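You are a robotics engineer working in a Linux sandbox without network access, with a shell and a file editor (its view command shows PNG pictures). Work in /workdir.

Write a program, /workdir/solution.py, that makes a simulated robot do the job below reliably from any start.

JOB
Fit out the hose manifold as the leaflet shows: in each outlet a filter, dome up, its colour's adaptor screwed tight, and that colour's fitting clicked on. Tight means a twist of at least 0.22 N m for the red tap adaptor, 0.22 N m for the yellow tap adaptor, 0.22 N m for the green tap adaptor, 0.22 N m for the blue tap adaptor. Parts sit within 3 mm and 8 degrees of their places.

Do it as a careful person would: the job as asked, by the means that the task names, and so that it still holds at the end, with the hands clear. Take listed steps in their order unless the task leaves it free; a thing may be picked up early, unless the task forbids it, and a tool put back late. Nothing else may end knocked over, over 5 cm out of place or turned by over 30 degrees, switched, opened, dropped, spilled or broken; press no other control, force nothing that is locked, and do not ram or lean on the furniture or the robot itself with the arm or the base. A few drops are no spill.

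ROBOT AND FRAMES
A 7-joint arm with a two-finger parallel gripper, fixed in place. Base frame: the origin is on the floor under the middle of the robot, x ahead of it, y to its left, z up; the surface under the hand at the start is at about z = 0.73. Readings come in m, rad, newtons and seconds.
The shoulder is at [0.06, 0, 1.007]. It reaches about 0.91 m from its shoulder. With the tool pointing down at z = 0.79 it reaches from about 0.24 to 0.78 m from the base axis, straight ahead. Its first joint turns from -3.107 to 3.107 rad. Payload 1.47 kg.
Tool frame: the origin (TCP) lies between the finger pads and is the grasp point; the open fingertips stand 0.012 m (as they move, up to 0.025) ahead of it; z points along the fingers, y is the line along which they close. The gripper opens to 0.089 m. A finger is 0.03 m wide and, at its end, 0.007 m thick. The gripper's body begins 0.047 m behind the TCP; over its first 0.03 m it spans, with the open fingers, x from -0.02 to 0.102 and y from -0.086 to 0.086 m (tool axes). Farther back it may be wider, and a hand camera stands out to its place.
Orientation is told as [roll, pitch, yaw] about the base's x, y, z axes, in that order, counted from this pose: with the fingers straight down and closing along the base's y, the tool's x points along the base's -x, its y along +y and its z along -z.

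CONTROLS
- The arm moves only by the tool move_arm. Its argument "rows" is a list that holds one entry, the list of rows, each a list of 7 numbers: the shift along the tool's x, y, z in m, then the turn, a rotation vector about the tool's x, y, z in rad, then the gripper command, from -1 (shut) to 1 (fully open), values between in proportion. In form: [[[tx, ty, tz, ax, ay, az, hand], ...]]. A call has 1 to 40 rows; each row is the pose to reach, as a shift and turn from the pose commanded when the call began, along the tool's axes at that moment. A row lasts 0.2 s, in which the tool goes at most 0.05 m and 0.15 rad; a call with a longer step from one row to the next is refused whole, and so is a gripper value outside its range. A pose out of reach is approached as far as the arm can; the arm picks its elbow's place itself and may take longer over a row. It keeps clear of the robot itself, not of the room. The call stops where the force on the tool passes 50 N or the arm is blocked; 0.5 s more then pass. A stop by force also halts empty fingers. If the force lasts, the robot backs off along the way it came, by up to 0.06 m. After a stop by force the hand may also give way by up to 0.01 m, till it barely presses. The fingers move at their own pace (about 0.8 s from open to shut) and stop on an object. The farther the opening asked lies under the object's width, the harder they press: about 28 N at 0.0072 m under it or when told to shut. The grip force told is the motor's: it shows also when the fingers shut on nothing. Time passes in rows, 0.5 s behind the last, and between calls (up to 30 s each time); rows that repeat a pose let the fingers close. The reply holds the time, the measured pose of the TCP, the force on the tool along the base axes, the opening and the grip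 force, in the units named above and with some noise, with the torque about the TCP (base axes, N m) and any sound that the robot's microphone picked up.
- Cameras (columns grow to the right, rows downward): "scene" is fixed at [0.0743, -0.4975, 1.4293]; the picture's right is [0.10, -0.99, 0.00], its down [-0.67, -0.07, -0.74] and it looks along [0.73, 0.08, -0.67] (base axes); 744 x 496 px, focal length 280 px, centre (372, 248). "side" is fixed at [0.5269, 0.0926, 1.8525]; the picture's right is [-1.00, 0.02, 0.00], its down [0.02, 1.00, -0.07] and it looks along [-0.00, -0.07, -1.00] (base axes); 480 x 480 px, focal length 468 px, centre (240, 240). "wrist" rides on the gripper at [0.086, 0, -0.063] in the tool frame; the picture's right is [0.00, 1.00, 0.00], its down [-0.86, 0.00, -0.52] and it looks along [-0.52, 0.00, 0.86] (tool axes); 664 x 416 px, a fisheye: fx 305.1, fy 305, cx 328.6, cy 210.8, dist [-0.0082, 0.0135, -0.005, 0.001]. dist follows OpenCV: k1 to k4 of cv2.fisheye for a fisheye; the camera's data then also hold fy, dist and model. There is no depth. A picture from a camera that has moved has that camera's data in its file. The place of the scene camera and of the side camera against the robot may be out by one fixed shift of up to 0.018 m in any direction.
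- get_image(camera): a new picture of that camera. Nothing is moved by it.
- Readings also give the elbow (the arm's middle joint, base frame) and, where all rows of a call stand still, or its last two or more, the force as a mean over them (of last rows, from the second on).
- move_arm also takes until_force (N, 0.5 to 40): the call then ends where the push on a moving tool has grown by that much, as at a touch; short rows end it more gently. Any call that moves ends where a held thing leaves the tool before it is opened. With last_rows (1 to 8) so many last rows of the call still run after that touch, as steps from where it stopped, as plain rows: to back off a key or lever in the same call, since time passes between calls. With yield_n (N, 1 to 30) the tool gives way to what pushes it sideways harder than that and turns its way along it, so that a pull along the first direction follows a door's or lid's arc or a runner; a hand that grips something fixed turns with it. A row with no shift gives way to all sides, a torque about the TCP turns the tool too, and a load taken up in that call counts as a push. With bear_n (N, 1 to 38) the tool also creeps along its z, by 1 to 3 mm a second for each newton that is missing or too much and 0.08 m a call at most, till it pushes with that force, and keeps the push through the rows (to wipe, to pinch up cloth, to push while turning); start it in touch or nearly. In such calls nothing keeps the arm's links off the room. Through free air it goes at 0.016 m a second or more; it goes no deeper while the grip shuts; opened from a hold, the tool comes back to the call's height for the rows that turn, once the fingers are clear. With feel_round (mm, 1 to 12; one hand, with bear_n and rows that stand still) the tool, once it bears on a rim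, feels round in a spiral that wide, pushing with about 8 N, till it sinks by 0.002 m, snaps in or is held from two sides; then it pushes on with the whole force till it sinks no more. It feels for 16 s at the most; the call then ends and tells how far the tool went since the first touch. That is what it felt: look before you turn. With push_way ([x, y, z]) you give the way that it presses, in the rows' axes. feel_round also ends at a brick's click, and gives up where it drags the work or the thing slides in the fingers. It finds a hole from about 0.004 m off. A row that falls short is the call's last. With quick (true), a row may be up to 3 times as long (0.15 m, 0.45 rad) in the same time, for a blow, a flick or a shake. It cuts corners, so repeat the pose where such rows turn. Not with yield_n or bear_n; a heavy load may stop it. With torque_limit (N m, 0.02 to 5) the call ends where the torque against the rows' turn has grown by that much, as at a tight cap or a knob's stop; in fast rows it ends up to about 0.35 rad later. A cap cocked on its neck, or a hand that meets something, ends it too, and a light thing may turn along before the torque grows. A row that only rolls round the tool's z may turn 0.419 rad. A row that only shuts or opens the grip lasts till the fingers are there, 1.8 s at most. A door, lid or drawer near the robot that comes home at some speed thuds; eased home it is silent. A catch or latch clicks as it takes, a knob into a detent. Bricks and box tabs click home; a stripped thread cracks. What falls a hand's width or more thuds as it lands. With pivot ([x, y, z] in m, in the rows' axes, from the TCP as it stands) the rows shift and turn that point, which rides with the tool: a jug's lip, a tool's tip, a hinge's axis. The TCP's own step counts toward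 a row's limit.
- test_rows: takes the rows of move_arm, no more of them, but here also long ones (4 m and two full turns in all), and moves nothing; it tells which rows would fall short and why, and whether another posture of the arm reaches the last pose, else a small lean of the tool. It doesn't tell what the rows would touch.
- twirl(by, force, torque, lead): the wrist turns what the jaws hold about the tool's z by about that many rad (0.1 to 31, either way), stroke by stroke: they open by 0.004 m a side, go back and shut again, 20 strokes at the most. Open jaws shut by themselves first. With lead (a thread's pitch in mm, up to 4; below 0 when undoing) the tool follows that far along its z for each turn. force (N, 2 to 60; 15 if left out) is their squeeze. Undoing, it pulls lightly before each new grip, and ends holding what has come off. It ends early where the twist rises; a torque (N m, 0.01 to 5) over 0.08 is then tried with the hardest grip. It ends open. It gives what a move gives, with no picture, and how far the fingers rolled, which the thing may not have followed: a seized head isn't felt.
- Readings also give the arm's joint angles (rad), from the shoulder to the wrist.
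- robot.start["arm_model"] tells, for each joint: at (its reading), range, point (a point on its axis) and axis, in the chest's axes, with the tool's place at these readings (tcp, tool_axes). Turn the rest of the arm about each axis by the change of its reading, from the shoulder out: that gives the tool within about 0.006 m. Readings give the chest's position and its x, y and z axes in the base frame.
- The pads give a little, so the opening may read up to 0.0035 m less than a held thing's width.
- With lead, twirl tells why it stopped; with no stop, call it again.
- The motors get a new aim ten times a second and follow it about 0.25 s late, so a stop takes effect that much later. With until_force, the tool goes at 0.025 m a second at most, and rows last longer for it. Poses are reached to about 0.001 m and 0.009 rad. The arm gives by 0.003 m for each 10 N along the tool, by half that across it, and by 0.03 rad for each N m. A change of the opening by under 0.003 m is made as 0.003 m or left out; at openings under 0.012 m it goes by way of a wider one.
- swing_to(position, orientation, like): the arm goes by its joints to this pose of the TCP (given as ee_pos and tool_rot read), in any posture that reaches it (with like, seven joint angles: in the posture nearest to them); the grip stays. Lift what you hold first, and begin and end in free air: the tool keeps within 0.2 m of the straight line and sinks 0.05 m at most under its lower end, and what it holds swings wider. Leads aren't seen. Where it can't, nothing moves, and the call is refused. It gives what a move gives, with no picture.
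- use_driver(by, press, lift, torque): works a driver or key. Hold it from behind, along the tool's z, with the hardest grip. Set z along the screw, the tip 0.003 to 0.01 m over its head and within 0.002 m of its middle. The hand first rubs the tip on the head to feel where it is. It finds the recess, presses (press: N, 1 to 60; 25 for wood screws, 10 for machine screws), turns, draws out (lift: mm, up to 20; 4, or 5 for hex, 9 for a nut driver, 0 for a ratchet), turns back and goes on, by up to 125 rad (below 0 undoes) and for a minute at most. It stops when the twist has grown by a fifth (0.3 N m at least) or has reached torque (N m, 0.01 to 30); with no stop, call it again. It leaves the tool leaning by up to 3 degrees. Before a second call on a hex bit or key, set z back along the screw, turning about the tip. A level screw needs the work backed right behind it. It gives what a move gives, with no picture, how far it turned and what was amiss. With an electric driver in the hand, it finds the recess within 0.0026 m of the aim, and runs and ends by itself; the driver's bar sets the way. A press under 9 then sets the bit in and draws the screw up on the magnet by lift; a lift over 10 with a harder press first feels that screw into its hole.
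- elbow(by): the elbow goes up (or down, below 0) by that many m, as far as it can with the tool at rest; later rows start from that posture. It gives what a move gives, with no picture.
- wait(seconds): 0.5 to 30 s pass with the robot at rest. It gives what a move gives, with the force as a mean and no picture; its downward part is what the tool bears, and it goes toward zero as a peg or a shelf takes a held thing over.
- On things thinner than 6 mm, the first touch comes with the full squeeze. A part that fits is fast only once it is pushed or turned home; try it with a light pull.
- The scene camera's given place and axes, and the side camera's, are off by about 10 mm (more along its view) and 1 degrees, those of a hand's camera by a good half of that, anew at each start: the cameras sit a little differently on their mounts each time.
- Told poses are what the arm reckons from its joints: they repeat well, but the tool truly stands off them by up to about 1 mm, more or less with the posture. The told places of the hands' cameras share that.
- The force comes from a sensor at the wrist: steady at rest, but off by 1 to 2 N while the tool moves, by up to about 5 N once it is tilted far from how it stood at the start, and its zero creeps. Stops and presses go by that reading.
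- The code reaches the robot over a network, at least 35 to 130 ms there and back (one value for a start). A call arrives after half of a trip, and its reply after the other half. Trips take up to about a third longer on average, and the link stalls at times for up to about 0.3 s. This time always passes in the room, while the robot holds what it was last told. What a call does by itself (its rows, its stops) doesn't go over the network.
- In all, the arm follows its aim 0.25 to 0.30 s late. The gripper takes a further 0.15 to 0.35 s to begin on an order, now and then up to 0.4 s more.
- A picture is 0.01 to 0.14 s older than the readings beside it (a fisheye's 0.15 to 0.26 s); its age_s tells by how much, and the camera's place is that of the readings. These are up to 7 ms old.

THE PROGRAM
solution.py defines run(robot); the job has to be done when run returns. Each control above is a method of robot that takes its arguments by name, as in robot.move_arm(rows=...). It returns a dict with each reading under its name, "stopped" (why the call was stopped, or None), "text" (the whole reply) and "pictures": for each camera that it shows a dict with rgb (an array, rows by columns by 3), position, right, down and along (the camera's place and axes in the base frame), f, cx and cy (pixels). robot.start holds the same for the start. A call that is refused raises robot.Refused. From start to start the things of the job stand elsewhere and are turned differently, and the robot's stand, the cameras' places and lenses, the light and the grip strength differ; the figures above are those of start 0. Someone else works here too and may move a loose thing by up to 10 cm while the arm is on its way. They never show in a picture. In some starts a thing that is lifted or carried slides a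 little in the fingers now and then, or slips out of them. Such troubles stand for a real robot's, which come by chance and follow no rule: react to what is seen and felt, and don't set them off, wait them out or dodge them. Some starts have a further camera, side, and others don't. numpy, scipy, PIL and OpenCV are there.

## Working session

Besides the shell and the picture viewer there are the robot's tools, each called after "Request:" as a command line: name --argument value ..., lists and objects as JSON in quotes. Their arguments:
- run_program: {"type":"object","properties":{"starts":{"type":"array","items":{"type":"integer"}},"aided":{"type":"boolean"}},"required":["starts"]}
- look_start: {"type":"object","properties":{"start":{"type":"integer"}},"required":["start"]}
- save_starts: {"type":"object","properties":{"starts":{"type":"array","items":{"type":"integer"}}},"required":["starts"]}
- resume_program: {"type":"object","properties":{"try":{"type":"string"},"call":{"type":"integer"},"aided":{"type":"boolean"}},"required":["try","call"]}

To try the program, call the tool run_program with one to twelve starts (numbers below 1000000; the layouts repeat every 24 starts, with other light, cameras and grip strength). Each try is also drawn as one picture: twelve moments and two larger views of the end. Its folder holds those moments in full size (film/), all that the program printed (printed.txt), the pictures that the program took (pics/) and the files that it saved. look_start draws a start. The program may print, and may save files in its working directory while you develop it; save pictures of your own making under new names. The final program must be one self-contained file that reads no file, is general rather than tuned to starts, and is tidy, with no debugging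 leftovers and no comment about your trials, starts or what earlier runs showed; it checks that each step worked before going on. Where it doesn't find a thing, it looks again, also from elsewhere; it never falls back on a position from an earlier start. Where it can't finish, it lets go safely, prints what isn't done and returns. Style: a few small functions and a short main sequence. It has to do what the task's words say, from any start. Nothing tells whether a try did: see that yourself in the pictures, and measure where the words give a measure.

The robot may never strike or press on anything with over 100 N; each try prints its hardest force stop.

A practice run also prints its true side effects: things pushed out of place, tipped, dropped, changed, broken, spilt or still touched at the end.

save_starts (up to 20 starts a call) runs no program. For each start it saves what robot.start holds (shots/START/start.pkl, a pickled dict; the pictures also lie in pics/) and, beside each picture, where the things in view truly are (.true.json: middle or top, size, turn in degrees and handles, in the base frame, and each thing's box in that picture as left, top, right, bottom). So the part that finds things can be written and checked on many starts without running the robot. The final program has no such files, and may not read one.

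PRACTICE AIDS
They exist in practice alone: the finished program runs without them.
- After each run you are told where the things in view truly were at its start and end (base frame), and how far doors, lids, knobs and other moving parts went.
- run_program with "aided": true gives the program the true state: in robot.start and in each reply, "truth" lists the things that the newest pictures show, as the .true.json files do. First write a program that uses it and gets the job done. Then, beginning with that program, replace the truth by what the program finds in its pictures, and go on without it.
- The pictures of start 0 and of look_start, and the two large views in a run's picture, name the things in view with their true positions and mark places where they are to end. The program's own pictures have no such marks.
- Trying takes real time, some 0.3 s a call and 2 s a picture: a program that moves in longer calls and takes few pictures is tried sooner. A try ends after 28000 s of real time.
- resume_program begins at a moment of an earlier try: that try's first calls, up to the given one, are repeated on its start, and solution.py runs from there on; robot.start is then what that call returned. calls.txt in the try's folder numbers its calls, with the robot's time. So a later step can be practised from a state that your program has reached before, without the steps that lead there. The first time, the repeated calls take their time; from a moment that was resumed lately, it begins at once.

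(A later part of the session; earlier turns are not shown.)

```bash
cd /workdir && cat build.sh && wc -l src/* && cat src/a_shapes.py src/b_arm.py
```

```text
#!/bin/bash
cd /workdir; cat src/[a-g]_*.py > lib.py; cat lib.py $@ > solution.py
  291 src/a_shapes.py
  169 src/b_arm.py
  399 src/c_vision.py
  260 src/d_plan.py
  319 src/e_job.py
  219 src/f_fit.py
 1657 total
"""Fit out the hose manifold: four filters, then four tap adaptors, then four fittings.

The hand camera is calibrated on the manifold, and everything is located by fitting its outline to
the pictures. Parts that lie on their side or far away are first stood up within easy reach.
Lengths are in metres, angles in radians.
"""
from collections import namedtuple
from itertools import product

import cv2
import numpy as np
from scipy.optimize import least_squares
from scipy.spatial.transform import Rotation

# ---------------------------------------------------------------- shapes

UP = np.array([0.0, 0.0, 1.0])
TABLE_Z = 0.73
BOARD_SIZE = np.array([0.8, 0.32, 0.012])
LEAFLET_SIZE, LEAFLET_LEAN = np.array([0.15, 0.42, 0.3]), 0.4
COLOURS = ("red", "yellow", "green", "blue")

# The manifold's frame lies under its plate, midway between the outlets; x runs from red to blue.
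OUTLET_X = dict(zip(COLOURS, (-0.105, -0.035, 0.035, 0.105)))
PLATE_SIZE = np.array([0.324, 0.09, 0.016])
TAG_Y, TAG_Z, TAG_HALF = -0.033, 0.0165, (0.016, 0.009)
BAR_WIDTH, BAR_TOP = 0.032, 0.047
SEAT_Z, RIM_Z = 0.046, 0.058
HOLE_R, BORE_R, RIM_R = 0.0077, 0.0143, 0.018

# A part is a stack of sections (from, to, lower radius, upper radius, is grey) and is held by one of them.
# Its profile and its marks are circles (height, radius). Fitted, its foot is at `home` on the manifold.
Kind = namedtuple("Kind", "name sections grip length profile marks home tips")


def make_kind(name, sections, grip, marks, home, tips):
    """All in millimetres; `tips` is how far above the foot the fingertips hold it for fitting."""
    sections = [(*(np.array(s[:4]) / 1000), s[4]) for s in sections]
    profile = np.array(list(dict.fromkeys(c for h0, h1, r0, r1, _ in sections for c in ((h0, r0), (h1, r1)))))
    return Kind(name, sections, sections[grip], profile[-1, 0], profile, np.array(marks) / 1000, home / 1000, tips / 1000)


SLEEVE, SOCKET = [(0, 24, 15.7, 15.7, False), (24, 31, 13, 13, True)], [(0, 9.6)]
FILTER = make_kind("filter", [(0, 1.8, 12.4, 12.4, False), (1.8, 12.1, 7.1, 7.1, True), (12.1, 14.9, 7.1, 4.5, True)], 1, [], 46, 5.5)
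ADAPTOR = make_kind("adaptor", [(0, 9.8, 12.5, 12.5, False), (9.8, 25.2, 17.6, 17.6, False), (25.2, 44.5, 7.8, 7.8, False),
                                (44.5, 46.5, 7.8, 5.6, False)], 1, [(0, 8.2), (39.5, 7.8), (41.7, 7.8), (46.5, 4.8)], 48.5, 13)
COUPLER = make_kind("coupler", SLEEVE + [(31, 48.5, 14.1, 14.1, False), (48.5, 50, 14.1, 12.4, False)],
                    0, SOCKET + [(50, 8.1)], 76, 6)
REDUCER = make_kind("reducer", SLEEVE + [(31, 35, 8, 8, False), (35, 37.8, 8, 3.3, False), (37.8, 51.5, 3.3, 3.3, False)],
                    0, SOCKET, 76, 6)
END_STOP = make_kind("end stop", [(0, 27, 15.8, 15.8, False), (27, 31.5, 15.8, 12, False)], 0, SOCKET, 76, 6)
FITTING = dict(zip(COLOURS, (COUPLER, REDUCER, END_STOP, COUPLER)))
STEPS = [*product((FILTER, ADAPTOR), COLOURS), *((FITTING[colour], colour) for colour in COLOURS)]


class Trouble(Exception):
    """A step did not work out."""


def unit(v):
    v = np.asarray(v, float)
    return v / np.maximum(np.linalg.norm(v, axis=-1, keepdims=True), 1e-12)


def rot(vector):
    return Rotation.from_rotvec(vector).as_matrix()


def rotvec(matrix):
    return Rotation.from_matrix(matrix).as_rotvec()


def yawed(angle):
    return rot(np.multiply.outer(angle, UP))


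def bearing(vector):
    return np.arctan2(vector[1], vector[0])


def angle_between(a, b):
    return np.arccos(np.clip(np.sum(unit(a) * unit(b), -1), -1, 1))


def turn_onto(a, b):
    """The shortest rotation that takes direction a to direction b."""
    return rot(unit(np.cross(a, b) + [1e-9, 0, 0]) * angle_between(a, b)[..., None])


def grid(*ranges):
    return np.stack(np.meshgrid(*ranges, indexing="ij"), -1).reshape(-1, len(ranges))


def circle(radius, z, count):
    """Points on a level circle round the z axis, and their tangents."""
    a = np.linspace(0, 2 * np.pi, count, endpoint=False)
    return np.c_[radius * np.cos(a), radius * np.sin(a), 0 * a + z], np.c_[-np.sin(a), np.cos(a), 0 * a]


def rectangle(middle, half, step):
    """Points on the sides of a level rectangle, and their tangents."""
    pieces = []
    for k in (0, 1):
        along, across = np.eye(3)[k], np.eye(3)[1 - k]
        t, side = grid(np.linspace(-0.8, 0.8, int(2 * half[k] / step)) * half[k], [-half[1 - k], half[1 - k]]).T
        pieces.append((middle + np.outer(t, along) + np.outer(side, across), np.tile(along, (len(t), 1))))
    return joined(pieces)


def joined(pieces):
    return tuple(np.concatenate(column) for column in zip(*pieces))


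def outside_by(excess):
    """Signed distance to a solid, from how far a point exceeds each of its extents."""
    return np.linalg.norm(np.maximum(excess, 0), axis=-1) + np.minimum(excess.max(-1), 0)


def box_distance(points, middle, size):
    return outside_by(np.abs(points - middle) - np.asarray(size) / 2)


def cylinder_distance(points, radius, z0, z1):
    return outside_by(np.stack([np.hypot(points[..., 0], points[..., 1]) - radius,
                                np.abs(points[..., 2] - (z0 + z1) / 2) - (z1 - z0) / 2], -1))


class Body:
    """A rigid thing with its origin p and axes R in the base frame."""

    def __init__(self, p, R):
        self.p, self.R = np.array(p, float), np.array(R, float)

    def local(self, points):
        return (points - self.p) @ self.R

    def world(self, points):
        return np.asarray(points) @ self.R.T + self.p

    @property
    def axis(self):
        return self.R[:, 2]

    def hides(self, points, eye):
        """Which of these points (own frame) the body itself hides from the eye."""
        steps = np.arange(0.001, 0.07, 0.0012)[:, None]
        return self.contains(points[:, None] + unit(eye - points)[:, None] * steps).any(1)


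class Board(Body):
    """Its origin is the middle of its top."""

    def outline(self, eye):
        return rectangle(np.zeros(3), BOARD_SIZE / 2, 0.012)

    def distance(self, points):
        return box_distance(self.local(points), -UP * BOARD_SIZE / 2, BOARD_SIZE)

    def inset(self, points):
        """How far inside the board's edge the points are, seen from above."""
        return -outside_by(np.abs(self.local(points)[..., :2]) - BOARD_SIZE[:2] / 2)


class Leaflet(Body):
    """Its origin is the middle of its front foot edge; x points into it, z up its face."""

    def __init__(self, p, R, width):
        super().__init__(p, R)
        self.size = np.array([LEAFLET_SIZE[0], width, LEAFLET_SIZE[2]])

    def distance(self, points):
        return box_distance(self.local(points), self.size * [0.5, 0, 0.5], self.size)

    def hulls(self):
        return [self.world(grid([0, 0.05], np.linspace(-0.5, 0.5, 9) * self.size[1], [0, self.size[2]]))]


class Manifold(Body):
    """The parts fitted to it are given in its own frame."""

    def __init__(self, p, R, fitted=()):
        super().__init__(p, R)
        self.fitted = list(fitted)

    def home(self, kind, colour):
        """A part of that kind as it sits in that outlet, in the manifold's frame."""
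        middle = [OUTLET_X[colour], 0, kind.home + kind.length / 2]
        return Part(kind, "black" if kind is FILTER else colour, middle, UP)

    def top(self, x):
        return max([RIM_Z] + [part.p[2] - part.base[2] for part in self.fitted if abs(part.p[0] - x) < 0.02])

    def contains(self, points):
        solid = box_distance(points, UP * BAR_TOP / 2, [0.27, BAR_WIDTH, BAR_TOP]) < 0
        for x in OUTLET_X.values():
            r, z = np.hypot(points[..., 0] - x, points[..., 1]), points[..., 2]
            solid |= (r < RIM_R - 0.0005) & (z < RIM_Z - 0.001)
            solid &= ~((r < BORE_R) & (z > SEAT_Z - 0.002))
        for part in self.fitted:
            solid |= part.contains(part.local(points))
        return solid

    def outline(self, eye):
        pieces = []
        for x in OUTLET_X.values():
            pieces.append(rectangle(np.array([x, TAG_Y, TAG_Z]), TAG_HALF, 0.003))
            rings = [circle(BORE_R, RIM_Z - 0.0007, 16), circle(RIM_R - 0.0002, RIM_Z - 0.0007, 16), circle(HOLE_R, SEAT_Z, 24)]
            shown = 3 if self.top(x) == RIM_Z else 2 if self.top(x) < RIM_Z + 0.01 else 0
            pieces += [(points + [x, 0, 0], tangents) for points, tangents in rings[:shown]]
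        for part in self.fitted:
            if part.kind is not FILTER:
                points, tangents = part.outline(part.local(eye))
                pieces.append((part.world(points[::3]), tangents[::3] @ part.R.T))
        points, tangents = joined(pieces)
        seen = ~self.hides(points, eye)
        return points[seen], tangents[seen]

    def distance(self, points):
        points = self.local(points)
        solids = [box_distance(points, UP * PLATE_SIZE / 2, PLATE_SIZE),
                  box_distance(points, [-0.015, 0, BAR_TOP / 2], [0.3, BAR_WIDTH, BAR_TOP])]
        solids += [cylinder_distance(points - [x, 0, 0], RIM_R, 0, self.top(x)) for x in OUTLET_X.values()]
        return np.min(solids, 0)

    def hulls(self):
        """Sets of points whose convex hulls cover it."""
        hulls = [grid([x, x + 0.081], [-0.046, 0.046], [0, 0.017]) for x in (-0.162, -0.081, 0, 0.081)]
        hulls += [grid([x, x + 0.077], [-0.02, 0.02], [0, BAR_TOP + 0.002]) for x in (-0.17, -0.093, -0.016, 0.061)]
        hulls += [np.vstack([circle(0.021, z, 10)[0] for z in (0.02, self.top(x) + 0.002)]) + [x, 0, 0]
                  for x in OUTLET_X.values()]
        return [self.world(hull) for hull in hulls]


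class Part(Body):
    """Its origin is midway along its axis, which points to the end that is uppermost once fitted."""

    def __init__(self, kind, colour, p, axis):
        super().__init__(p, turn_onto(UP, axis))
        self.kind, self.colour = kind, colour
        self.base = -UP * kind.length / 2

    def __str__(self):
        return self.kind.name if self.kind is FILTER else f"{self.colour} {self.kind.name}"

    def at(self, p, axis):
        return Part(self.kind, self.colour, p, axis)

    def seen_from(self, frame):
        """This part in the frame's own coordinates."""
        return self.at(frame.local(self.p), self.axis @ frame.R)

    def carried_by(self, frame):
        """This part, given in the frame's coordinates, in the base frame."""
        return self.at(frame.world(self.p), frame.R @ self.axis)

    @property
    def foot(self):
        return self.world(self.base)

    def hulls(self):
        return [self.world(np.vstack([circle(r, h, 24)[0] for h, r in self.kind.profile]) + self.base)]

    def depth(self, axis):
        """How far the part reaches below its middle with its axis that way."""
        h, r = self.kind.profile.T
        return np.max(r * np.hypot(axis[0], axis[1]) - (h + self.base[2]) * axis[2])

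    def contains(self, points):
        h, r = self.kind.profile.T
        radius = np.interp(points[..., 2] - self.base[2], h + 1e-8 * np.arange(len(h)), r, left=0, right=0)
        return np.hypot(points[..., 0], points[..., 1]) < radius - 0.0002

    def outline(self, eye):
        pieces = [circle(r, h, max(10, int(r * 2000))) for h, r in [*self.kind.profile, *self.kind.marks]]
        x, y, z = eye - self.base
        for h0, h1, r0, r1, _ in self.kind.sections:
            slope = (r1 - r0) / (h1 - h0)
            cosine = (r0 + slope * (z - h0)) / max(np.hypot(x, y), 1e-6)
            if abs(cosine) < 1:
                h, a = grid(np.arange(h0 + 0.001, h1, 0.002), np.arctan2(y, x) + np.arccos(cosine) * np.array([-1, 1])).T
                out = np.c_[np.cos(a), np.sin(a), 0 * a]
                pieces.append((out * (r0 + slope * (h - h0))[:, None] + np.outer(h, UP), out * slope + UP))
        points, tangents = joined(pieces)
        seen = ~self.hides(points + self.base, eye)
        return points[seen] + self.base, tangents[seen]

    def distance(self, points):
        points = self.local(points) - self.base
        return np.min([cylinder_distance(points, r0, h0, h1) for h0, h1, r0, _, _ in self.kind.sections], 0)


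# ---------------------------------------------------------------- arm and gripper

TOOL_DOWN = np.diag([-1.0, 1.0, -1.0])
FULL_OPENING = 0.089
PAD_HALF_WIDTH, PAD_LENGTH = 0.015, 0.038
CAMERA_AT, CAMERA_SIGHT = np.array([0.086, 0.0, -0.063]), unit([-0.52, 0.0, 0.86])


def fingertip(opening):
    """How far the fingertips stand ahead of the TCP; they swing on links."""
    return np.sqrt(0.055 ** 2 - (opening / 2 - 0.009) ** 2) - 0.0299


def tool_axes(heading, lean=0.0, roll=0.0):
    """Fingers down with the camera toward the heading; a lean lifts the camera's side."""
    return yawed(heading + np.pi) @ TOOL_DOWN @ rot([0, lean, 0]) @ rot([roll, 0, 0])


def hand_spheres(opening):
    """Rows of x, y, z, radius that cover the hand and wrist, in the tool frame."""
    tip, face = fingertip(opening), opening / 2
    side = [(x, face + outer * (0.007 + 0.15 * back), tip - back, 0.0)
            for x, outer, back in grid([-0.015, -0.005, 0.005, 0.015], [0, 1], [0, 0.01, 0.025, 0.04])]
    side += [(x, y, -0.057, 0.011) for x, y in grid([-0.014, 0.014], [0.012, 0.043])]
    side += [(0, face + 0.02, tip - 0.06, 0.02), (0, 0.054 + 0.45 * face, -0.056, 0.013), (0, 0.027, -0.082, 0.033),
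             (0, 0.02, -0.112, 0.039), (0, 0.014, -0.14, 0.044), (-0.048, 0.005, -0.093, 0.017), (-0.048, 0.005, -0.111, 0.017)]
    middle = [(0.097, 0, -0.082, 0.027), (0.06, 0, -0.105, 0.015), (0, 0, -0.172, 0.06)]
    middle += [(0, 0, -z, 0.052) for z in (0.21, 0.25, 0.29)]
    return np.vstack([side, np.array(side) * [1, -1, 1, 1], middle])


class Kinematics:
    """The arm's model, worked on many postures at once."""

    def __init__(self, start):
        model, axes, origin = start["arm_model"], np.array(start["chest axes"]), np.array(start["chest position"])
        self.at = np.array(model["at"])
        self.low, self.high = np.array(model["range"]).T
        self.points, self.axes = model["point"] @ axes + origin, unit(model["axis"] @ axes)
        self.tcp, self.tool = model["tcp"] @ axes + origin, rot(rotvec((model["tool_axes"] @ axes).T))
        self.shoulder = self.points[1]

    def forward(self, q):
        """TCP, tool axes, and a point on each joint's axis with that axis."""
        R, shift, points, axes = np.tile(np.eye(3), (len(q), 1, 1)), 0.0, [], []
        for j in range(7):
            points.append(R @ self.points[j] + shift)
            axes.append(R @ self.axes[j])
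            R = R @ rot(np.outer(q[:, j] - self.at[j], self.axes[j]))
            shift = points[-1] - R @ self.points[j]
        return R @ self.tcp + shift, R @ self.tool, np.stack(points, 1), np.stack(axes, 1)

    def pose(self, q):
        p, R = self.forward(q[None])[:2]
        return Body(p[0], R[0])

    def solve(self, p, R, near=None):
        """Elbow-up postures for these poses, and which of them truly get there."""
        p, R = np.reshape(p, (-1, 3)), np.reshape(R, (-1, 3, 3))
        q = np.zeros((len(p), 7)) + ([0, 0.3, 0, 1.5, 0, 1.2, 0] if near is None else near)
        if near is None:
            wrist = p - 0.25 * R[:, :, 2] - self.shoulder
            q[:, 0] = np.arctan2(wrist[:, 1], wrist[:, 0])
            rest = self.forward(q)[1].transpose(0, 2, 1) @ R
            q[:, 6] = np.arctan2(rest[:, 1, 0] - rest[:, 0, 1], rest[:, 0, 0] + rest[:, 1, 1])
        for step in range(30):
            tcp, tool, points, axes = self.forward(q)
            error = np.hstack([p - tcp, 0.3 * rotvec(R @ tool.transpose(0, 2, 1))])[..., None]
            Jt = np.concatenate([np.cross(axes, tcp[:, None] - points), 0.3 * axes], 2)
            J, pull = Jt.transpose(0, 2, 1), (q * [0, 0, -0.3, 0, -0.05, 0, 0] * (step < 22))[..., None]
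            change = (pull + Jt @ np.linalg.solve(J @ Jt + 2e-4 * np.eye(6), error - J @ pull))[..., 0]
            q = q + change / np.maximum(1, 2 * np.abs(change).max(1, keepdims=True))
            q[:, 6] = (q[:, 6] + np.pi) % (2 * np.pi) - np.pi
            q[:, :6] = np.clip(q[:, :6], np.maximum(self.low + 0.12, [-9, -9, -9, 0.62, -9, -9, -9])[:6], self.high[:6] - 0.15)
        return q, (np.linalg.norm(error[..., 0], axis=1) < 0.001) & (np.abs(q[:, 6]) < self.high[6] - 0.15)

    def arm_spheres(self, q):
        """Middles and radii of spheres that cover the forearm."""
        _, _, points, axes = self.forward(q)
        elbow, wrist = points[:, 3], points[:, 5]
        middles = [wrist + side * axes[:, 5] for side in (-0.04, 0.04)]
        middles += [wrist + share * (elbow - wrist) for share in (0.2, 0.45, 0.7, 1.0)]
        return np.stack(middles, 1), np.array([0.06, 0.06, 0.08, 0.085, 0.085, 0.08])


class Arm:
    """Moves in the base frame, with the newest readings."""

    def __init__(self, robot):
        self.robot, self.reply = robot, robot.start
        self.model = Kinematics(robot.start)
        self.aim, self.asked = self.tool, FULL_OPENING
        self.held, self.heard = None, ""
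        self.mount, self.balance = np.zeros(6), np.ones(3, np.float32)

    def call(self, control, aim=None, **arguments):
        """Runs a control and keeps track of the commanded pose, which the next rows count from."""
        try:
            self.reply = getattr(self.robot, control)(**arguments)
        except self.robot.Refused as refusal:
            raise Trouble(f"{control} was refused: {refusal}") from None
        self.heard += str(self.reply.get("heard", ""))
        aim = aim or self.aim
        there = np.linalg.norm(aim.p - self.p) < 0.0015 and np.linalg.norm(rotvec(aim.R.T @ self.R)) < 0.01
        self.aim = aim if there and not self.reply["stopped"] else self.tool
        return self.reply

    @property
    def p(self):
        return np.array(self.reply["ee_pos"])

    @property
    def R(self):
        return Rotation.from_euler("xyz", self.reply["tool_rot"]).as_matrix() @ TOOL_DOWN

    @property
    def tool(self):
        return Body(self.p, self.R)

    @property
    def q(self):
        return np.array(self.reply["joint angles"])

    @property
    def opening(self):
        return self.reply["gripper_width"]

    @property
    def gripping(self):
        return self.reply["finger_force"] > 2 and self.opening > self.asked + 0.001

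    def rows(self, steps, **options):
        """Runs steps of shift and turn in the tool's axes; tells why they were stopped, if so."""
        hand = float(np.clip(2 * self.asked / FULL_OPENING - 1, -1, 1))
        aim = Body(self.aim.world(steps[-1][:3]), self.aim.R @ rot(steps[-1][3:]))
        return self.call("move_arm", aim, rows=[[[*map(float, s), hand] for s in steps]], **options)["stopped"]

    def move(self, p, R=None, step=0.025, turn=0.1, **options):
        """Goes straight to the pose; tells why it was stopped, if so."""
        way = np.r_[self.aim.local(p), np.zeros(3) if R is None else rotvec(self.aim.R.T @ R)]
        count = min(40, 1 + int(max(np.linalg.norm(way[:3]) / step, np.linalg.norm(way[3:]) / turn)))
        return self.rows([way * k / count for k in range(1, count + 1)], **options)

    def swing(self, q):
        """Goes to the posture by the joints; where that is refused, row by row along the same way."""
        p, R = self.model.forward(np.linspace(self.q, q, 61)[1:])[:2]
        angles = Rotation.from_matrix(R[-1] @ TOOL_DOWN).as_euler("xyz")
        try:
            pose = dict(position=p[-1].tolist(), orientation=angles.tolist(), like=q.tolist())
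            return self.call("swing_to", Body(p[-1], R[-1]), **pose)["stopped"]
        except Trouble:
            halves = (slice(0, 30), slice(30, 60))
            stops = (self.rows(np.c_[self.aim.local(p[k]), rotvec(self.aim.R.T @ R[k])]) for k in halves)
            return next(filter(None, stops), None)

    def grip(self, opening):
        self.asked = opening
        self.rows([np.zeros(6)] * 2)

    def force(self):
        """The force on the tool at rest."""
        return np.array(self.call("wait", seconds=0.5)["mean force"])

    def look(self):
        self.force()
        picture = self.robot.get_image(camera="wrist")["pictures"]["wrist"]
        return View(picture, self.mount, self.balance, self.tool, self.opening)
```

```bash
cd /workdir && cat src/d_plan.py
```

```text
# ---------------------------------------------------------------- planning

HOVER = 0.06
Grasp = namedtuple("Grasp", "p R way q width opening")
Landing = namedtuple("Landing", "part R q")


class Scene:
    """Where everything is thought to be."""

    def __init__(self, board, manifold, leaflet, ends):
        self.board, self.manifold, self.leaflet, self.ends = board, manifold, leaflet, ends
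        self.parts = []
        self.reserved = []  # bodies whose room is kept free
        self.goal = None  # the hover pose that the hand last set out for
        self.blocked = []  # hover poses at which something went wrong
        self.laid = []  # parts as they were put down during the present step
        self.unchecked = None  # the part last put in, until it is known to sit well

    def floor(self, points):
        return self.board.p[2] - BOARD_SIZE[2] * (self.board.inset(points) < 0.002)

    def ground_distance(self, points):
        return np.minimum(points[..., 2] - self.board.p[2] + BOARD_SIZE[2], self.board.distance(points))

    def gap(self, part):
        """By how much the part floats over the ground or sinks into it."""
        points = part.hulls()[0]
        return abs(np.min(points[:, 2] - self.floor(points)))

    def clearance(self, points, radii, skip=None, headroom=0.002):
        """The room, up to 0.03, that each set of spheres has beyond a small safety margin."""
        radii = np.broadcast_to(radii, points.shape[:-1])
        y = points[..., 1]
        room = np.min([self.ground_distance(points) - headroom, self.leaflet.distance(points) - 0.006,
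                       y - self.ends[0] - 0.02, self.ends[1] - y - 0.02], 0) - radii
        for body in [self.manifold, *self.reserved, *(part for part in self.parts if part is not skip)]:
            extent = 0.06 if isinstance(body, Part) else 0.22
            near = np.linalg.norm(points - body.p, axis=-1) < extent + radii
            room[near] = np.minimum(room[near], body.distance(points[near]) - radii[near] - 0.003)
        return np.minimum(room.min(-1), 0.03)

    def hand_room(self, p, R, opening, skip=None, held=None, headroom=0.002):
        spheres = hand_spheres(opening)
        if held is not None:
            spheres = np.vstack([spheres, np.c_[held.hulls()[0][::3], np.zeros(8 * len(held.kind.profile))]])
        return self.clearance(spheres[:, :3] @ R.swapaxes(-1, -2) + p[..., None, :], spheres[:, 3], skip, headroom)

    def spots(self, part):
        """Level, free places within easy reach where the part could be put down."""
        points = grid(self.board.p[0] + np.arange(-0.24, 0.1, 0.04), self.board.p[1] + np.arange(-0.36, 0.37, 0.04), [0])
        points[:, 2] = self.floor(points)
        free = np.abs(self.board.inset(points)) > 0.035
        free &= np.abs(np.hypot(points[:, 0], points[:, 1]) - 0.54) < 0.16
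        for body in [self.manifold, *self.reserved, *(other for other in self.parts if other is not part)]:
            free &= body.distance(points + 0.015 * UP) > 0.06
        return points[free]


def plan_way(arm, scene, goal):
    """Postures that lead to the goal by the lowest way with ample room, or else by the roomiest; or None."""
    ends = np.array([arm.q, goal])
    p, R = arm.model.forward(ends)[:2]
    best, most = None, 0.002
    for inward, height in [(0, 0), *product((0.4, 0), (0.03, 0.06, 0.1, 0.15, 0.22))]:
        raised = arm.model.solve(p + height * (UP - inward * unit(p * [1, 1, 0])), R, near=ends)[0] if height else []
        stops = [*raised, goal]
        q = np.vstack([np.linspace(a, b, 40) for a, b in zip([arm.q, *stops], stops)])
        room = scene.hand_room(*arm.model.forward(q)[:2], arm.opening, held=arm.held, headroom=0.04)
        room = np.minimum(room, scene.clearance(*arm.model.arm_spheres(q)))
        if room.min() > min(0.015, room[0], room[-1]) - 0.002:
            return stops
        if room.min() > most:
            best, most = stops, room.min()
    return best


def workable(scene, model, p, R, way, opening, skip=None, rise=HOVER):
    """For hand poses that are approached along `way`: hover postures, and a cost that is infinite if they won't do."""
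    room = np.min([scene.hand_room(p + back * way, R, opening, skip) for back in (0, rise / 3, rise)], 0)
    hover = p + rise * way
    for pose in scene.blocked:
        room[(np.linalg.norm(hover - pose.p, axis=1) < 0.02) & (np.linalg.norm(rotvec(pose.R.T @ R), axis=1) < 0.3)] = -1
    q, cost = np.zeros((len(p), 7)), np.full(len(p), np.inf)
    free = np.flatnonzero(room > 0)
    if len(free):
        low, there = model.solve(p[free], R[free])
        q[free], above = model.solve(hover[free], R[free])
        good = there & above & (np.abs(q[free] - low).max(1) < 0.6) & (scene.clearance(*model.arm_spheres(low), skip) > 0)
        strain = np.maximum(0, 0.9 - low[:, 3]) + 0.3 * np.maximum(0, np.abs(low[:, 6]) - 2.3) + np.maximum(0, -1.1 - low[:, 5])
        cost[free] = np.where(good, strain + 60 * np.maximum(0, 0.005 - room[free]), np.inf)
    return q, cost


def grip_width(kind):
    return 2 * kind.grip[2]


def pad_cover(spots, span):
    """How well (0 to 2) a pad holds each line of contact that is `span` long; its points count from the fingertip."""
    inside = -outside_by(np.abs(spots[..., ::2] - [0, -PAD_LENGTH / 2]) - [PAD_HALF_WIDTH, PAD_LENGTH / 2 - 0.0015])
    return np.minimum((inside > 0).mean(1) * max(1, span / 0.016), 1) + np.clip(inside.max(1) / 0.008, 0, 1)


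def grasps_on(scene, model, part, stances, line, width, opening):
    """Costs and grasps that cover a line of contact, for hand axes and how far above its foot the pads must stay."""
    spots = grid(np.linspace(-0.014, 0.014, 15), [0], np.r_[-20:-8:2, -8:7] / 1000)
    tips = grid([-PAD_HALF_WIDTH, PAD_HALF_WIDTH], np.array([-1, 1]) * (opening / 2 + 0.007), [fingertip(opening - 0.008)])
    pad = grid([-PAD_HALF_WIDTH, PAD_HALF_WIDTH], [0], fingertip(width) - np.array([0, PAD_LENGTH]))
    found = []
    for R, above_foot in stances:
        p = line.mean(0) - (spots + UP * fingertip(width)) @ R.T
        score = pad_cover(spots[:, None] + (line - line.mean(0)) @ R, np.linalg.norm(line[-1] - line[0])) - 10 * np.abs(spots[:, 0])
        score *= ((p[:, None] + pad @ R.T - part.foot) @ part.axis).min(1) > above_foot
        score *= scene.ground_distance(p[:, None] + tips @ R.T).min(1) > (0.003 if opening > width + 0.01 else 0.0022)
        if score.max() > 0.9:
            found.append((p[score.argmax()], R, 2 - score.max() + 1.5 * abs(R[2, 1]) + 0.5 * (1 + R[2, 2])))
    if not found:
        return []
    p, R, cost = map(np.array, zip(*found))
    way = unit(UP - R[:, :, 1] * R[:, 2:, 1] - 0.6 * R[:, :, 2])
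    q, strain = workable(scene, model, p, R, way, opening, part)
    return [(cost[i] + strain[i], Grasp(p[i], R[i], way[i], q[i], width, opening)) for i in np.flatnonzero(np.isfinite(strain))]


def side_grasps(scene, model, part, spare):
    """Grasps across the part's grip; a filter that has fallen over is taken by its ring."""
    by_dome = part.kind is FILTER and part.axis[2] > 0.3
    low, high, radius = part.kind.sections[0][:3] if part.kind is FILTER and not by_dome else part.kind.grip[:3]
    upper = unit(UP - part.axis * part.axis[2] + 1e-6 * part.R[:, 0])
    across = rot(np.outer(np.radians(np.arange(0, 360, 10)), part.axis)) @ np.cross(upper, part.axis)
    stances = []
    for slant, y in product(np.radians(np.r_[-165:-70:15, -70:71:5, 75:166:15]), across[np.abs(across[:, 2]) < 0.55]):
        along = np.array([np.sin(slant), 0, -np.cos(slant)])
        R = np.c_[part.axis, y, np.cross(part.axis, y)] @ np.array([along, [0, 1, 0], np.cross(along, [0, 1, 0])])
        if R[2, 2] < -0.3:
            stances.append((R, 0.004 if by_dome or abs(slant) < 1.3 and high > 0.004 else -1))
    line = part.foot + np.outer(np.linspace(low, high, 12), part.axis)
    return grasps_on(scene, model, part, stances, line, 2 * radius, 2 * radius + spare + 0.005 * by_dome)


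def end_grasps(scene, model, part, spare):
    """Grasps from end to end of a lying part."""
    if abs(part.axis[2]) > 0.6:
        return []
    points = part.hulls()[0]
    along = points @ unit(part.axis * [1, 1, 0])
    ends = [points[np.abs(along - extreme) < 0.002].mean(0) for extreme in (along.min(), along.max())]
    stances = [(tool_axes(bearing(part.axis) + turn, lean), -1) for turn, lean in grid([-np.pi / 2, np.pi / 2], np.arange(-0.6, 1.1, 0.15))]
    return grasps_on(scene, model, part, stances, np.mean(ends, 0)[None], np.ptp(along), np.ptp(along) + spare)


def top_grasp(scene, model, part):
    """A grasp straight down an upright part, as is needed to fit it, or None."""
    if part.axis[2] < np.cos(0.15):
        return None
    width = grip_width(part.kind)
    turns = np.radians(np.arange(-180, 180, 15))
    R = tool_axes(bearing(part.p) + turns)
    p = np.tile(part.foot + UP * (part.kind.tips + fingertip(width)), (len(R), 1))
    q, cost = workable(scene, model, p, R, UP, width + 0.02, part)
    best = np.argmin(cost + 0.1 * np.abs(turns))
    return Grasp(p[best], R[best], UP, q[best], width, width + 0.02) if np.isfinite(cost[best]) else None


def can_stand_up(scene, model, part, spots, headings):
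    """Whether the part could be stood up if it lay at these spots with its foot toward these headings."""
    cost = 0.0
    for lean, height in ((0.96, 0.03), (-0.61, 0.036)):
        R = tool_axes(headings, lean)
        cost = cost + workable(scene, model, spots + UP * height, R, UP, 0.05, part)[1]
    return cost


def landing_lean(along, tilt):
    """The hand's lean at which a part, with its axis that way in the hand, is tilted that far from upright."""
    slant = np.arctan2(along[0], -along[2])
    return slant - np.sign(slant) * tilt if abs(along[1]) < 0.7 else 0.0


def best_landing(scene, model, part, hand, width, tilt):
    """The best way to put the part down from a hand at this pose, with its axis that far from upright."""
    middle, along, opening = (part.p - hand.p) @ hand.R, part.axis @ hand.R, width + 0.021
    drop = 0.01 if part.kind is FILTER and tilt < 1 and width > grip_width(FILTER) + 0.005 else 0.0
    spots = scene.spots(part)
    if not len(spots):
        return None
    index, headings = grid(np.arange(len(spots)), np.radians(np.arange(-180, 180, 30))).T
    spots = spots[index.astype(int)]
    R = tool_axes(headings, landing_lean(along, tilt))
    axes = R @ along
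    places = spots + UP * (part.depth(axes[0]) + drop)
    p = places - R @ middle
    cost = 1.5 * np.linalg.norm(spots - part.p, axis=1) + 1.5 * np.linalg.norm(spots - scene.manifold.p, axis=1)
    cost += 0.1 * np.linalg.norm(rotvec(R @ hand.R.T), axis=1)
    for earlier in scene.laid:
        cost += (np.linalg.norm(places - earlier.p, axis=1) < 0.05) * (abs(earlier.axis[2] - axes[0, 2]) < 0.3)
    free = np.flatnonzero(scene.hand_room(p, R, opening, part) > 0)
    order = free[np.argsort(cost[free])]
    for batch in np.split(order, range(150, len(order), 150)) if len(order) else []:
        q, strain = workable(scene, model, p[batch], R[batch], UP, opening, part)
        if axes[0, 2] < 0.3:
            strain += can_stand_up(scene, model, part, spots[batch], np.arctan2(-axes[batch, 1], -axes[batch, 0]))
        best = np.argmin(cost[batch] + strain)
        if np.isfinite(strain[best]):
            i = batch[best]
            return Landing(part.at(places[i], axes[i]), R[i], q[best])
    return None


def plan_move(scene, model, part):
    """A grasp and a landing that leave the part upright in easy reach, or else lying ready for that; or None."""
    tilts = (0.0, 0.35, 0.7, 2.1) if part.kind is FILTER else (0.0, np.pi / 2)
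    for spare, grasps in product((0.013, 0.007), (side_grasps, end_grasps)):
        options = sorted(grasps(scene, model, part, spare), key=lambda option: option[0])
        for worst, tilt in product((1.6, np.inf), tilts):
            tried = set()
            for cost, grasp in options:
                lean = round(landing_lean(part.axis @ grasp.R, tilt), 2)
                if cost < worst and -0.65 < lean < 1.15 and lean not in tried and len(tried) < 6:
                    tried.add(lean)
                    landing = best_landing(scene, model, part, grasp, grasp.width, tilt)
                    if landing is not None:
                        return grasp, landing
    return None


def plan_landing(scene, model, held, hand, width):
    """Some way to put down the held part, upright if possible."""
    for tilt in (0.0, np.pi / 2, 0.3, 2.1, 0.7, 1.2, 2.6):
        landing = best_landing(scene, model, held.carried_by(hand), hand, width, tilt)
        if landing is not None:
            return landing
    raise Trouble(f"nowhere to put the {held}")


def plan_slide(scene):
    """The nearest pose with all outlets over the board (None if they are), and the parts in the way there."""
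    manifold = scene.manifold
    yaw, ends = bearing(manifold.R[:, 0]), grid([OUTLET_X["red"], OUTLET_X["blue"]], [0], [0])
    if scene.board.inset(manifold.world(ends)).min() > 0.012 and np.hypot(*manifold.world(ends).T[:2]).max() < 0.72:
        return None, []
    moves = grid(np.linspace(-0.04, 0.16, 21), np.linspace(-0.14, 0.14, 15), np.radians(np.linspace(-90, 90, 25)))
    outlets = ends @ yawed(yaw + moves[:, 2]).swapaxes(1, 2) + (manifold.p + moves * [1, 1, 0])[:, None]
    inset, reach = scene.board.inset(outlets).min(1), np.linalg.norm(outlets[..., :2], axis=2).max(1)
    cost = np.linalg.norm(moves * [1, 1, 0.12], axis=1) + 2 * np.maximum(0, 0.04 - inset) + 2 * np.maximum(0, reach - 0.66)
    moves, cost = (value[(inset > 0.022) & (reach < 0.71)] for value in (moves, cost))
    places = np.array([part.p for part in scene.parts]).reshape(-1, 3)
    radii = np.array([0.014 if part.kind is FILTER else 0.03 for part in scene.parts])
    room = np.ones((len(moves), len(places)))
    for share in np.linspace(0, 1, 9):
        offsets = (places - (manifold.p + share * moves * [1, 1, 0])[:, None]) @ yawed(yaw + share * moves[:, 2])
        gap = outside_by(np.abs(offsets[..., :2]) - PLATE_SIZE[:2] / 2) - radii
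        allowed = np.minimum(gap - 0.002, 0.008) if share == 0 else allowed
        room = np.minimum(room, gap - allowed)
    best = np.argmin(cost + np.sum(room < 0, 1) + np.sum(np.maximum(0, 0.025 - gap), 1))
    target = Manifold([*(manifold.p[:2] + moves[best, :2]), scene.board.p[2]], yawed(yaw + moves[best, 2]))
    return target, [part for part, left in zip(scene.parts, room[best]) if left < 0]
```

```bash
cd /workdir && cat src/e_job.py
```

```text
# ---------------------------------------------------------------- getting about and looking

def travel(arm, scene, goal):
    """Swings to the posture, keeping clear of everything."""
    scene.goal, stops = arm.model.pose(goal), plan_way(arm, scene, goal)
    if stops is None:
        raise Trouble("there is no free way")
    for stop in stops:
        expect_free(arm.swing(stop))


def expect_free(stopped):
    if stopped:
        raise Trouble(f"a move was stopped: {stopped}")


def views_of(arm, scene, place, distance, stances, count, apart=0.0):
    """Pictures of the place from the first few stances (heading, lean, roll) that are free and differ enough."""
    R = np.array([tool_axes(*stance) for stance in stances])
    sights = R @ CAMERA_SIGHT
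    p = place - distance * sights - R @ CAMERA_AT
    q, usable = arm.model.solve(p, R)
    usable &= scene.hand_room(p, R, FULL_OPENING, held=arm.held, headroom=0.04) > 0.008
    usable &= scene.clearance(*arm.model.arm_spheres(q)) > 0.008
    views = []
    while usable.any() and len(views) < count:
        k = usable.argmax()
        if arm.held is None and arm.asked < FULL_OPENING:
            arm.grip(FULL_OPENING)
        usable[k] = False
        if plan_way(arm, scene, q[k]) is not None:
            travel(arm, scene, q[k])
            views.append(arm.look())
            usable &= angle_between(sights, sights[k]) >= apart
    return views


def first_sight(arm):
    """The scene as it looks from high over the table, before the camera is calibrated."""
    views = []
    for heading, x, y in ((-0.5, 0.52, -0.05), (0.5, 0.52, 0.15), (0.3, 0.4, 0.25), (-0.3, 0.4, -0.1), (0, 0.42, 0.05)):
        R = tool_axes(heading, 0.6 if x > 0.5 else 0.35)
        expect_free(arm.swing(arm.model.solve([x, y, 1.17] - R @ CAMERA_AT, R)[0][0]))
        views.append(arm.look())
        board = find_board(views, TABLE_Z + BOARD_SIZE[2]) if len(views) > 1 else None
        if board is not None:
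            balance_colours(views, board)
            manifold = find_manifold(views, board.p[2])
            if manifold is not None:
                return Scene(board, manifold, far_side(board), board.p[1] + np.array([-0.55, 0.55])), views
    raise Trouble("the board and the manifold were not found")


def calibrate(arm, scene):
    """Finds the camera's true mount from pictures of the manifold taken from all round."""
    ring = [(0, 0.4, 0), (0, 0, 0), (1.57, 0.2, 0.2), (2.4, 0.45, 0.2), (3.14, 0.6, 0), (-2.4, 0.45, -0.2), (-1.57, 0.2, -0.2)]
    sightings = []
    for turn, distance in ((0.0, 0.22), (0.5, 0.25), (-0.5, 0.28)):
        stances = np.array(ring) + [bearing(-scene.manifold.R[:, 1]) + turn, 0, 0]
        views = views_of(arm, scene, scene.manifold.world([0, -0.015, 0.04]), distance, stances, len(ring))
        sightings += [(view, seen) for view in views for seen in [sight_manifold(scene.manifold, view)] if seen]
        if len(sightings) >= 5:
            manifold, misfit = solve_mount(sightings, scene.board.p[2])
            if misfit < 0.6:
                scene.manifold = manifold
                return
            sightings = []
    raise Trouble("the hand camera could not be calibrated")


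def sweep(arm, scene, shift=0.0):
    """Pictures of the whole board and the table round it."""
    views = []
    for dx, dy, lean in [(0.03, dy, 0.62) for dy in (-0.33, -0.11, 0.11, 0.33)] + [(-0.15, dy, 0.45) for dy in (0.28, 0, -0.28)]:
        stances = [(shift * 4 + turn, lean, 0) for turn in (0, 0.4, -0.4)]
        views += views_of(arm, scene, scene.board.p + [dx, dy + shift, 0], 0.35, stances, 1)
    return views


def survey(arm):
    """Calibrates the hand camera and finds everything on the table."""
    arm.mount[:], arm.balance[:] = 0, 1
    scene, first_views = first_sight(arm)
    calibrate(arm, scene)
    views = sweep(arm, scene)
    scene.board = find_board(first_views + views, scene.board.p[2]) or scene.board
    balance_colours(views, scene.board)
    scene.leaflet, scene.ends = find_leaflet(views, scene.board), find_table_ends(first_views + views, scene.board)
    scene.parts = find_parts(scene, views)
    return scene


def inspect(arm, scene, part):
    """Looks closely at the part and corrects the scene; gives what is really there, or None."""
    stances = [(bearing(part.p) + turn, lean, roll) for turn in (0, 0.6, -0.6, 1.3, -1.3)
               for lean, roll in ((0.5, 0.28), (0.5, -0.28), (0.15, 0), (0.8, 0.25), (0.8, -0.25), (0.5, 0))]
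    views = views_of(arm, scene, part.p, 0.19, stances, 2, 0.4) or views_of(arm, scene, part.p, 0.28, stances, 2, 0.4)
    scene.parts.remove(part)
    if not views:
        return None
    score, seen = recognise(scene, views, part.colour, part.p, 14)
    if score < 0.5:
        return None
    scene.parts = [seen] + [other for other in scene.parts if np.linalg.norm(other.p - seen.p) > 0.02]
    return seen


def steepest(views, place):
    """The two pictures that show the place most nearly from above."""
    around = place + circle(0.03, 0.0, 6)[0]
    return sorted(views, key=lambda view: -view.shows(around, 0.006).mean() * unit(view.eye.p - place)[2])[:2]


def find_parts(scene, views):
    """All loose parts that the pictures show, the clearest first."""
    xs, ys = np.arange(0.24, 0.98, 0.003), np.arange(scene.ends[0] + 0.04, scene.ends[1] - 0.04, 0.003)
    spots = colour_spots(views, xs, ys, scene.board.p[2] + 0.008, [scene.manifold, scene.leaflet])
    found = [recognise(scene, steepest(views, place), colour, place, 5) for colour, place in spots]
    parts = []
    for score, part in sorted(found, key=lambda item: -item[0]):
        if score > 0.35 and all(np.linalg.norm(part.p - other.p) > 0.02 for other in parts):
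            parts.append(part)
    return parts


def locate(arm, scene, kind, colour):
    """A loose part of that kind, freshly seen from close by; the table is searched again if need be."""
    for shift in (None, 0.0, 0.08, -0.08):
        if shift is not None:
            scene.parts = find_parts(scene, sweep(arm, scene, shift))
        for part in sorted(scene.parts, key=lambda part: (part.kind is not kind, np.linalg.norm(part.p[:2]))):
            if part.colour == colour and part in scene.parts:
                seen = inspect(arm, scene, part)
                if seen is not None and seen.kind is kind:
                    return seen
    raise Trouble(f"the {Part(kind, colour, UP, UP)} was not found")


def track_manifold(scene, views):
    """Corrects the manifold's place by these pictures; tells whether they show it there."""
    old = scene.manifold
    seen = Manifold(old.p, old.R, old.fitted)
    found = refine(seen, views, [0.003, 0.003, 0.0005, 0.002, 0.002, 0.02], reaches=(6, 4, 2, 2)) > 0.5
    scene.manifold = seen if found else old
    return found


def relocate_manifold(arm, scene):
    for distance in (0.3, 0.38):
        stances = [(bearing(scene.manifold.p) + turn, lean, 0) for turn, lean in ((0, 0.5), (1.2, 0.3), (-1.2, 0.3), (0, 0.2))]
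        views = views_of(arm, scene, scene.manifold.p, distance, stances, 3)
        guesses = [guess for guess in (scene.manifold, find_manifold(views, scene.board.p[2])) if guess is not None]
        for shift, guess in product(np.vstack([np.zeros(3), circle(0.008, 0, 6)[0]]), guesses):
            seen = Manifold([*(guess.p + shift)[:2], scene.board.p[2]], yawed(bearing(guess.R[:, 0])), scene.manifold.fitted)
            if views and refine(seen, views, [0.005, 0.005, 0.002, 0.01, 0.01, 0.03], reaches=(8, 5, 3, 2, 2)) > 0.52:
                scene.manifold = seen
                return
    raise Trouble("the manifold was not found again")


# ---------------------------------------------------------------- handling

def lower(arm, p, R, slow=0.007):
    """Lines up over the pose and goes down till something is touched; tells how far above the pose that was."""
    expect_free(arm.move(np.r_[p[:2], arm.p[2]], R, step=0.012))
    if not arm.move(p + slow * UP, step=0.005, until_force=5):
        arm.move(p - 0.006 * UP, step=0.001, until_force=3)
    return arm.p[2] - p[2]


def squeeze(arm, width):
    """Grips a thing that wide, a small one more lightly."""
    arm.grip(width - (0.0057 if width < 0.028 else 0.012))
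    return arm.gripping


def close_on(arm, width):
    if not squeeze(arm, width) or abs(arm.opening - width + 0.0005) > max(0.0035, 0.1 * width):
        raise Trouble(f"the fingers stopped at {arm.opening:.4f} instead of {width:.4f}")


def pick(arm, scene, part, grasp):
    travel(arm, scene, grasp.q)
    arm.grip(grasp.opening)
    view, seen = arm.look(), part.at(part.p, part.axis)
    share = refine(seen, [view], [0.002, 0.002, 1e-6, 1e-3, 1e-3, 0.03], reaches=(5, 3, 2))
    if share < 0.47 or likeness(seen, [view], [scene.manifold]) < 0.25:
        raise Trouble(f"the {part} has moved")
    p = grasp.p + seen.p - part.p
    expect_free(arm.move(p + 0.04 * grasp.way, grasp.R))
    if arm.move(p, grasp.R, step=0.005, until_force=6):
        raise Trouble(f"the hand met something on its way down to the {part}")
    close_on(arm, grasp.width)
    held = seen.seen_from(arm.tool)
    arm.held = held.at(held.p * [1, 0, 1], held.axis * [1, 0, 1]) if abs(held.axis[1]) < 0.7 else held
    scene.parts.remove(part)
    expect_free(arm.move(arm.p + HOVER * grasp.way, step=0.015))


def sight_held(arm, view):
    """Corrects where the held part sits in the fingers; tells whether it has slid or turned in them."""
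    if not arm.gripping:
        raise Trouble(f"the {arm.held} was lost")
    if arm.held.kind is FILTER:
        return False
    expected, pinch = arm.held.carried_by(view.tool), view.tool.R[:, 1]
    axes = np.c_[unit(np.cross(pinch, UP)), pinch, unit(UP - pinch * pinch[2])]
    pivot = expected.foot + expected.axis * np.mean(expected.kind.grip[:2])

    def rated(part, play):
        share = refine(part, [view], [0.005 * play, 0.001, 0.002, 0.01, play, 0.01], axes, reaches=(7, 4, 2, 2))
        return share + likeness(part, [view], []), part

    score, part = rated(expected.at(expected.p, expected.axis), 0.005)
    trials = [expected.at(pivot + rot(turn * pinch) @ (expected.p - pivot) - slide * UP, rot(turn * pinch) @ expected.axis)
              for slide, turn in grid([0, 0.004, 0.008], np.linspace(-0.75, 0.75, 7))]
    other_score, other = max((rated(trial, 0.2) for trial in trials), key=lambda result: result[0])
    across = np.linalg.norm(np.cross(other.p - part.p, unit(part.p - view.eye.p)))
    if other_score > score + 0.12 and (across > 0.0015 or angle_between(other.axis, part.axis) > 0.1):
        part = other
    arm.held = part.seen_from(view.tool)
    return np.linalg.norm(part.p - expected.p) > 0.003 or angle_between(part.axis, expected.axis) > 0.08


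def let_go(arm, opening):
    arm.grip(opening)
    arm.held = None
    expect_free(arm.move(arm.p + HOVER * UP, step=0.015))


def put_down(arm, scene, landing):
    travel(arm, scene, landing.q)
    sight_held(arm, arm.look())
    opening = arm.opening + 0.021
    R = turn_onto(landing.R @ arm.held.axis, landing.part.axis) @ landing.R
    p = landing.part.p - R @ arm.held.p
    if scene.hand_room(p, R, opening) < -0.003:
        R, p = landing.R, landing.part.p - landing.R @ arm.held.p
    lower(arm, p, R)
    scene.parts.insert(0, arm.held.carried_by(arm.tool))
    scene.laid.append(landing.part)
    let_go(arm, opening)


def relay(arm, scene, part):
    """Moves the part to a free spot, upright if that can be done in one go; or else a neighbour that hems it in."""
    near = [other for other in scene.parts if np.linalg.norm(other.p - part.p) < 0.12]
    for other in sorted(near, key=lambda other: np.linalg.norm(other.p - part.p)):
        seen = other if other is part else other in scene.parts and inspect(arm, scene, other)
        plan = seen and plan_move(scene, arm.model, seen)
        if plan:
            grasp, landing = plan
            pick(arm, scene, seen, grasp)
            return put_down(arm, scene, landing)
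    scene.blocked = []
    raise Trouble(f"no way to take the {part}")


def fetch(arm, scene, kind, colour):
    """Takes up a part of that kind from straight above."""
    for _ in range(6):
        part = locate(arm, scene, kind, colour)
        grasp = top_grasp(scene, arm.model, part)
        if grasp is not None:
            return pick(arm, scene, part, grasp)
        relay(arm, scene, part)
    raise Trouble(f"the {part} would not stand up")


def slide_manifold(arm, scene, target):
    manifold = scene.manifold
    along = bearing(manifold.R[:, 0])
    turn = rotvec(target.R @ yawed(along).T)[2]
    heading = min((along, along + np.pi), key=lambda h: -np.cos(h + turn / 2 - bearing(manifold.p)))
    R, middle = tool_axes(heading), UP * (0.024 + fingertip(BAR_WIDTH))
    arm.grip(BAR_WIDTH + 0.025)
    travel(arm, scene, arm.model.solve(manifold.world(middle) + HOVER * UP, R)[0][0])
    if not track_manifold(scene, [arm.look()]):
        raise Trouble("the manifold has moved")
    expect_free(arm.move(scene.manifold.world(middle), R, step=0.005, until_force=8))
    close_on(arm, BAR_WIDTH)
    stopped = arm.move(target.world(middle), yawed(turn) @ R, step=0.006, turn=0.04)
    scene.manifold = Manifold(arm.p - middle, yawed(rotvec(arm.R @ R.T)[2] + along), manifold.fitted)
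    let_go(arm, BAR_WIDTH + 0.025)
    expect_free(stopped)
    relocate_manifold(arm, scene)


def steady_manifold(arm, scene):
    """Slides the manifold wholly onto the board, where pressing on it won't tip it."""
    for _ in range(6):
        target, in_the_way = plan_slide(scene)
        if target is None:
            return
        if in_the_way:
            scene.reserved = [target]
            part = inspect(arm, scene, in_the_way[0])
            if part is not None:
                relay(arm, scene, part)
            scene.reserved = []
        else:
            slide_manifold(arm, scene, target)
    raise Trouble("the manifold would not go onto the board")


def recover(arm, scene):
    """Empties and frees the hand after a step went wrong."""
    scene.reserved = []
    clear = np.r_[arm.p[:2], max(arm.p[2], scene.board.p[2] + 0.15)]
    if arm.held is None or not arm.gripping or arm.move(clear, step=0.005, until_force=10):
        arm.held = None
        arm.grip(min(FULL_OPENING, arm.opening + 0.012))
        arm.move(clear, step=0.005, until_force=10)
    else:
        sight_held(arm, arm.look())
        put_down(arm, scene, plan_landing(scene, arm.model, arm.held, arm.tool, arm.opening))
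    relocate_manifold(arm, scene)
```

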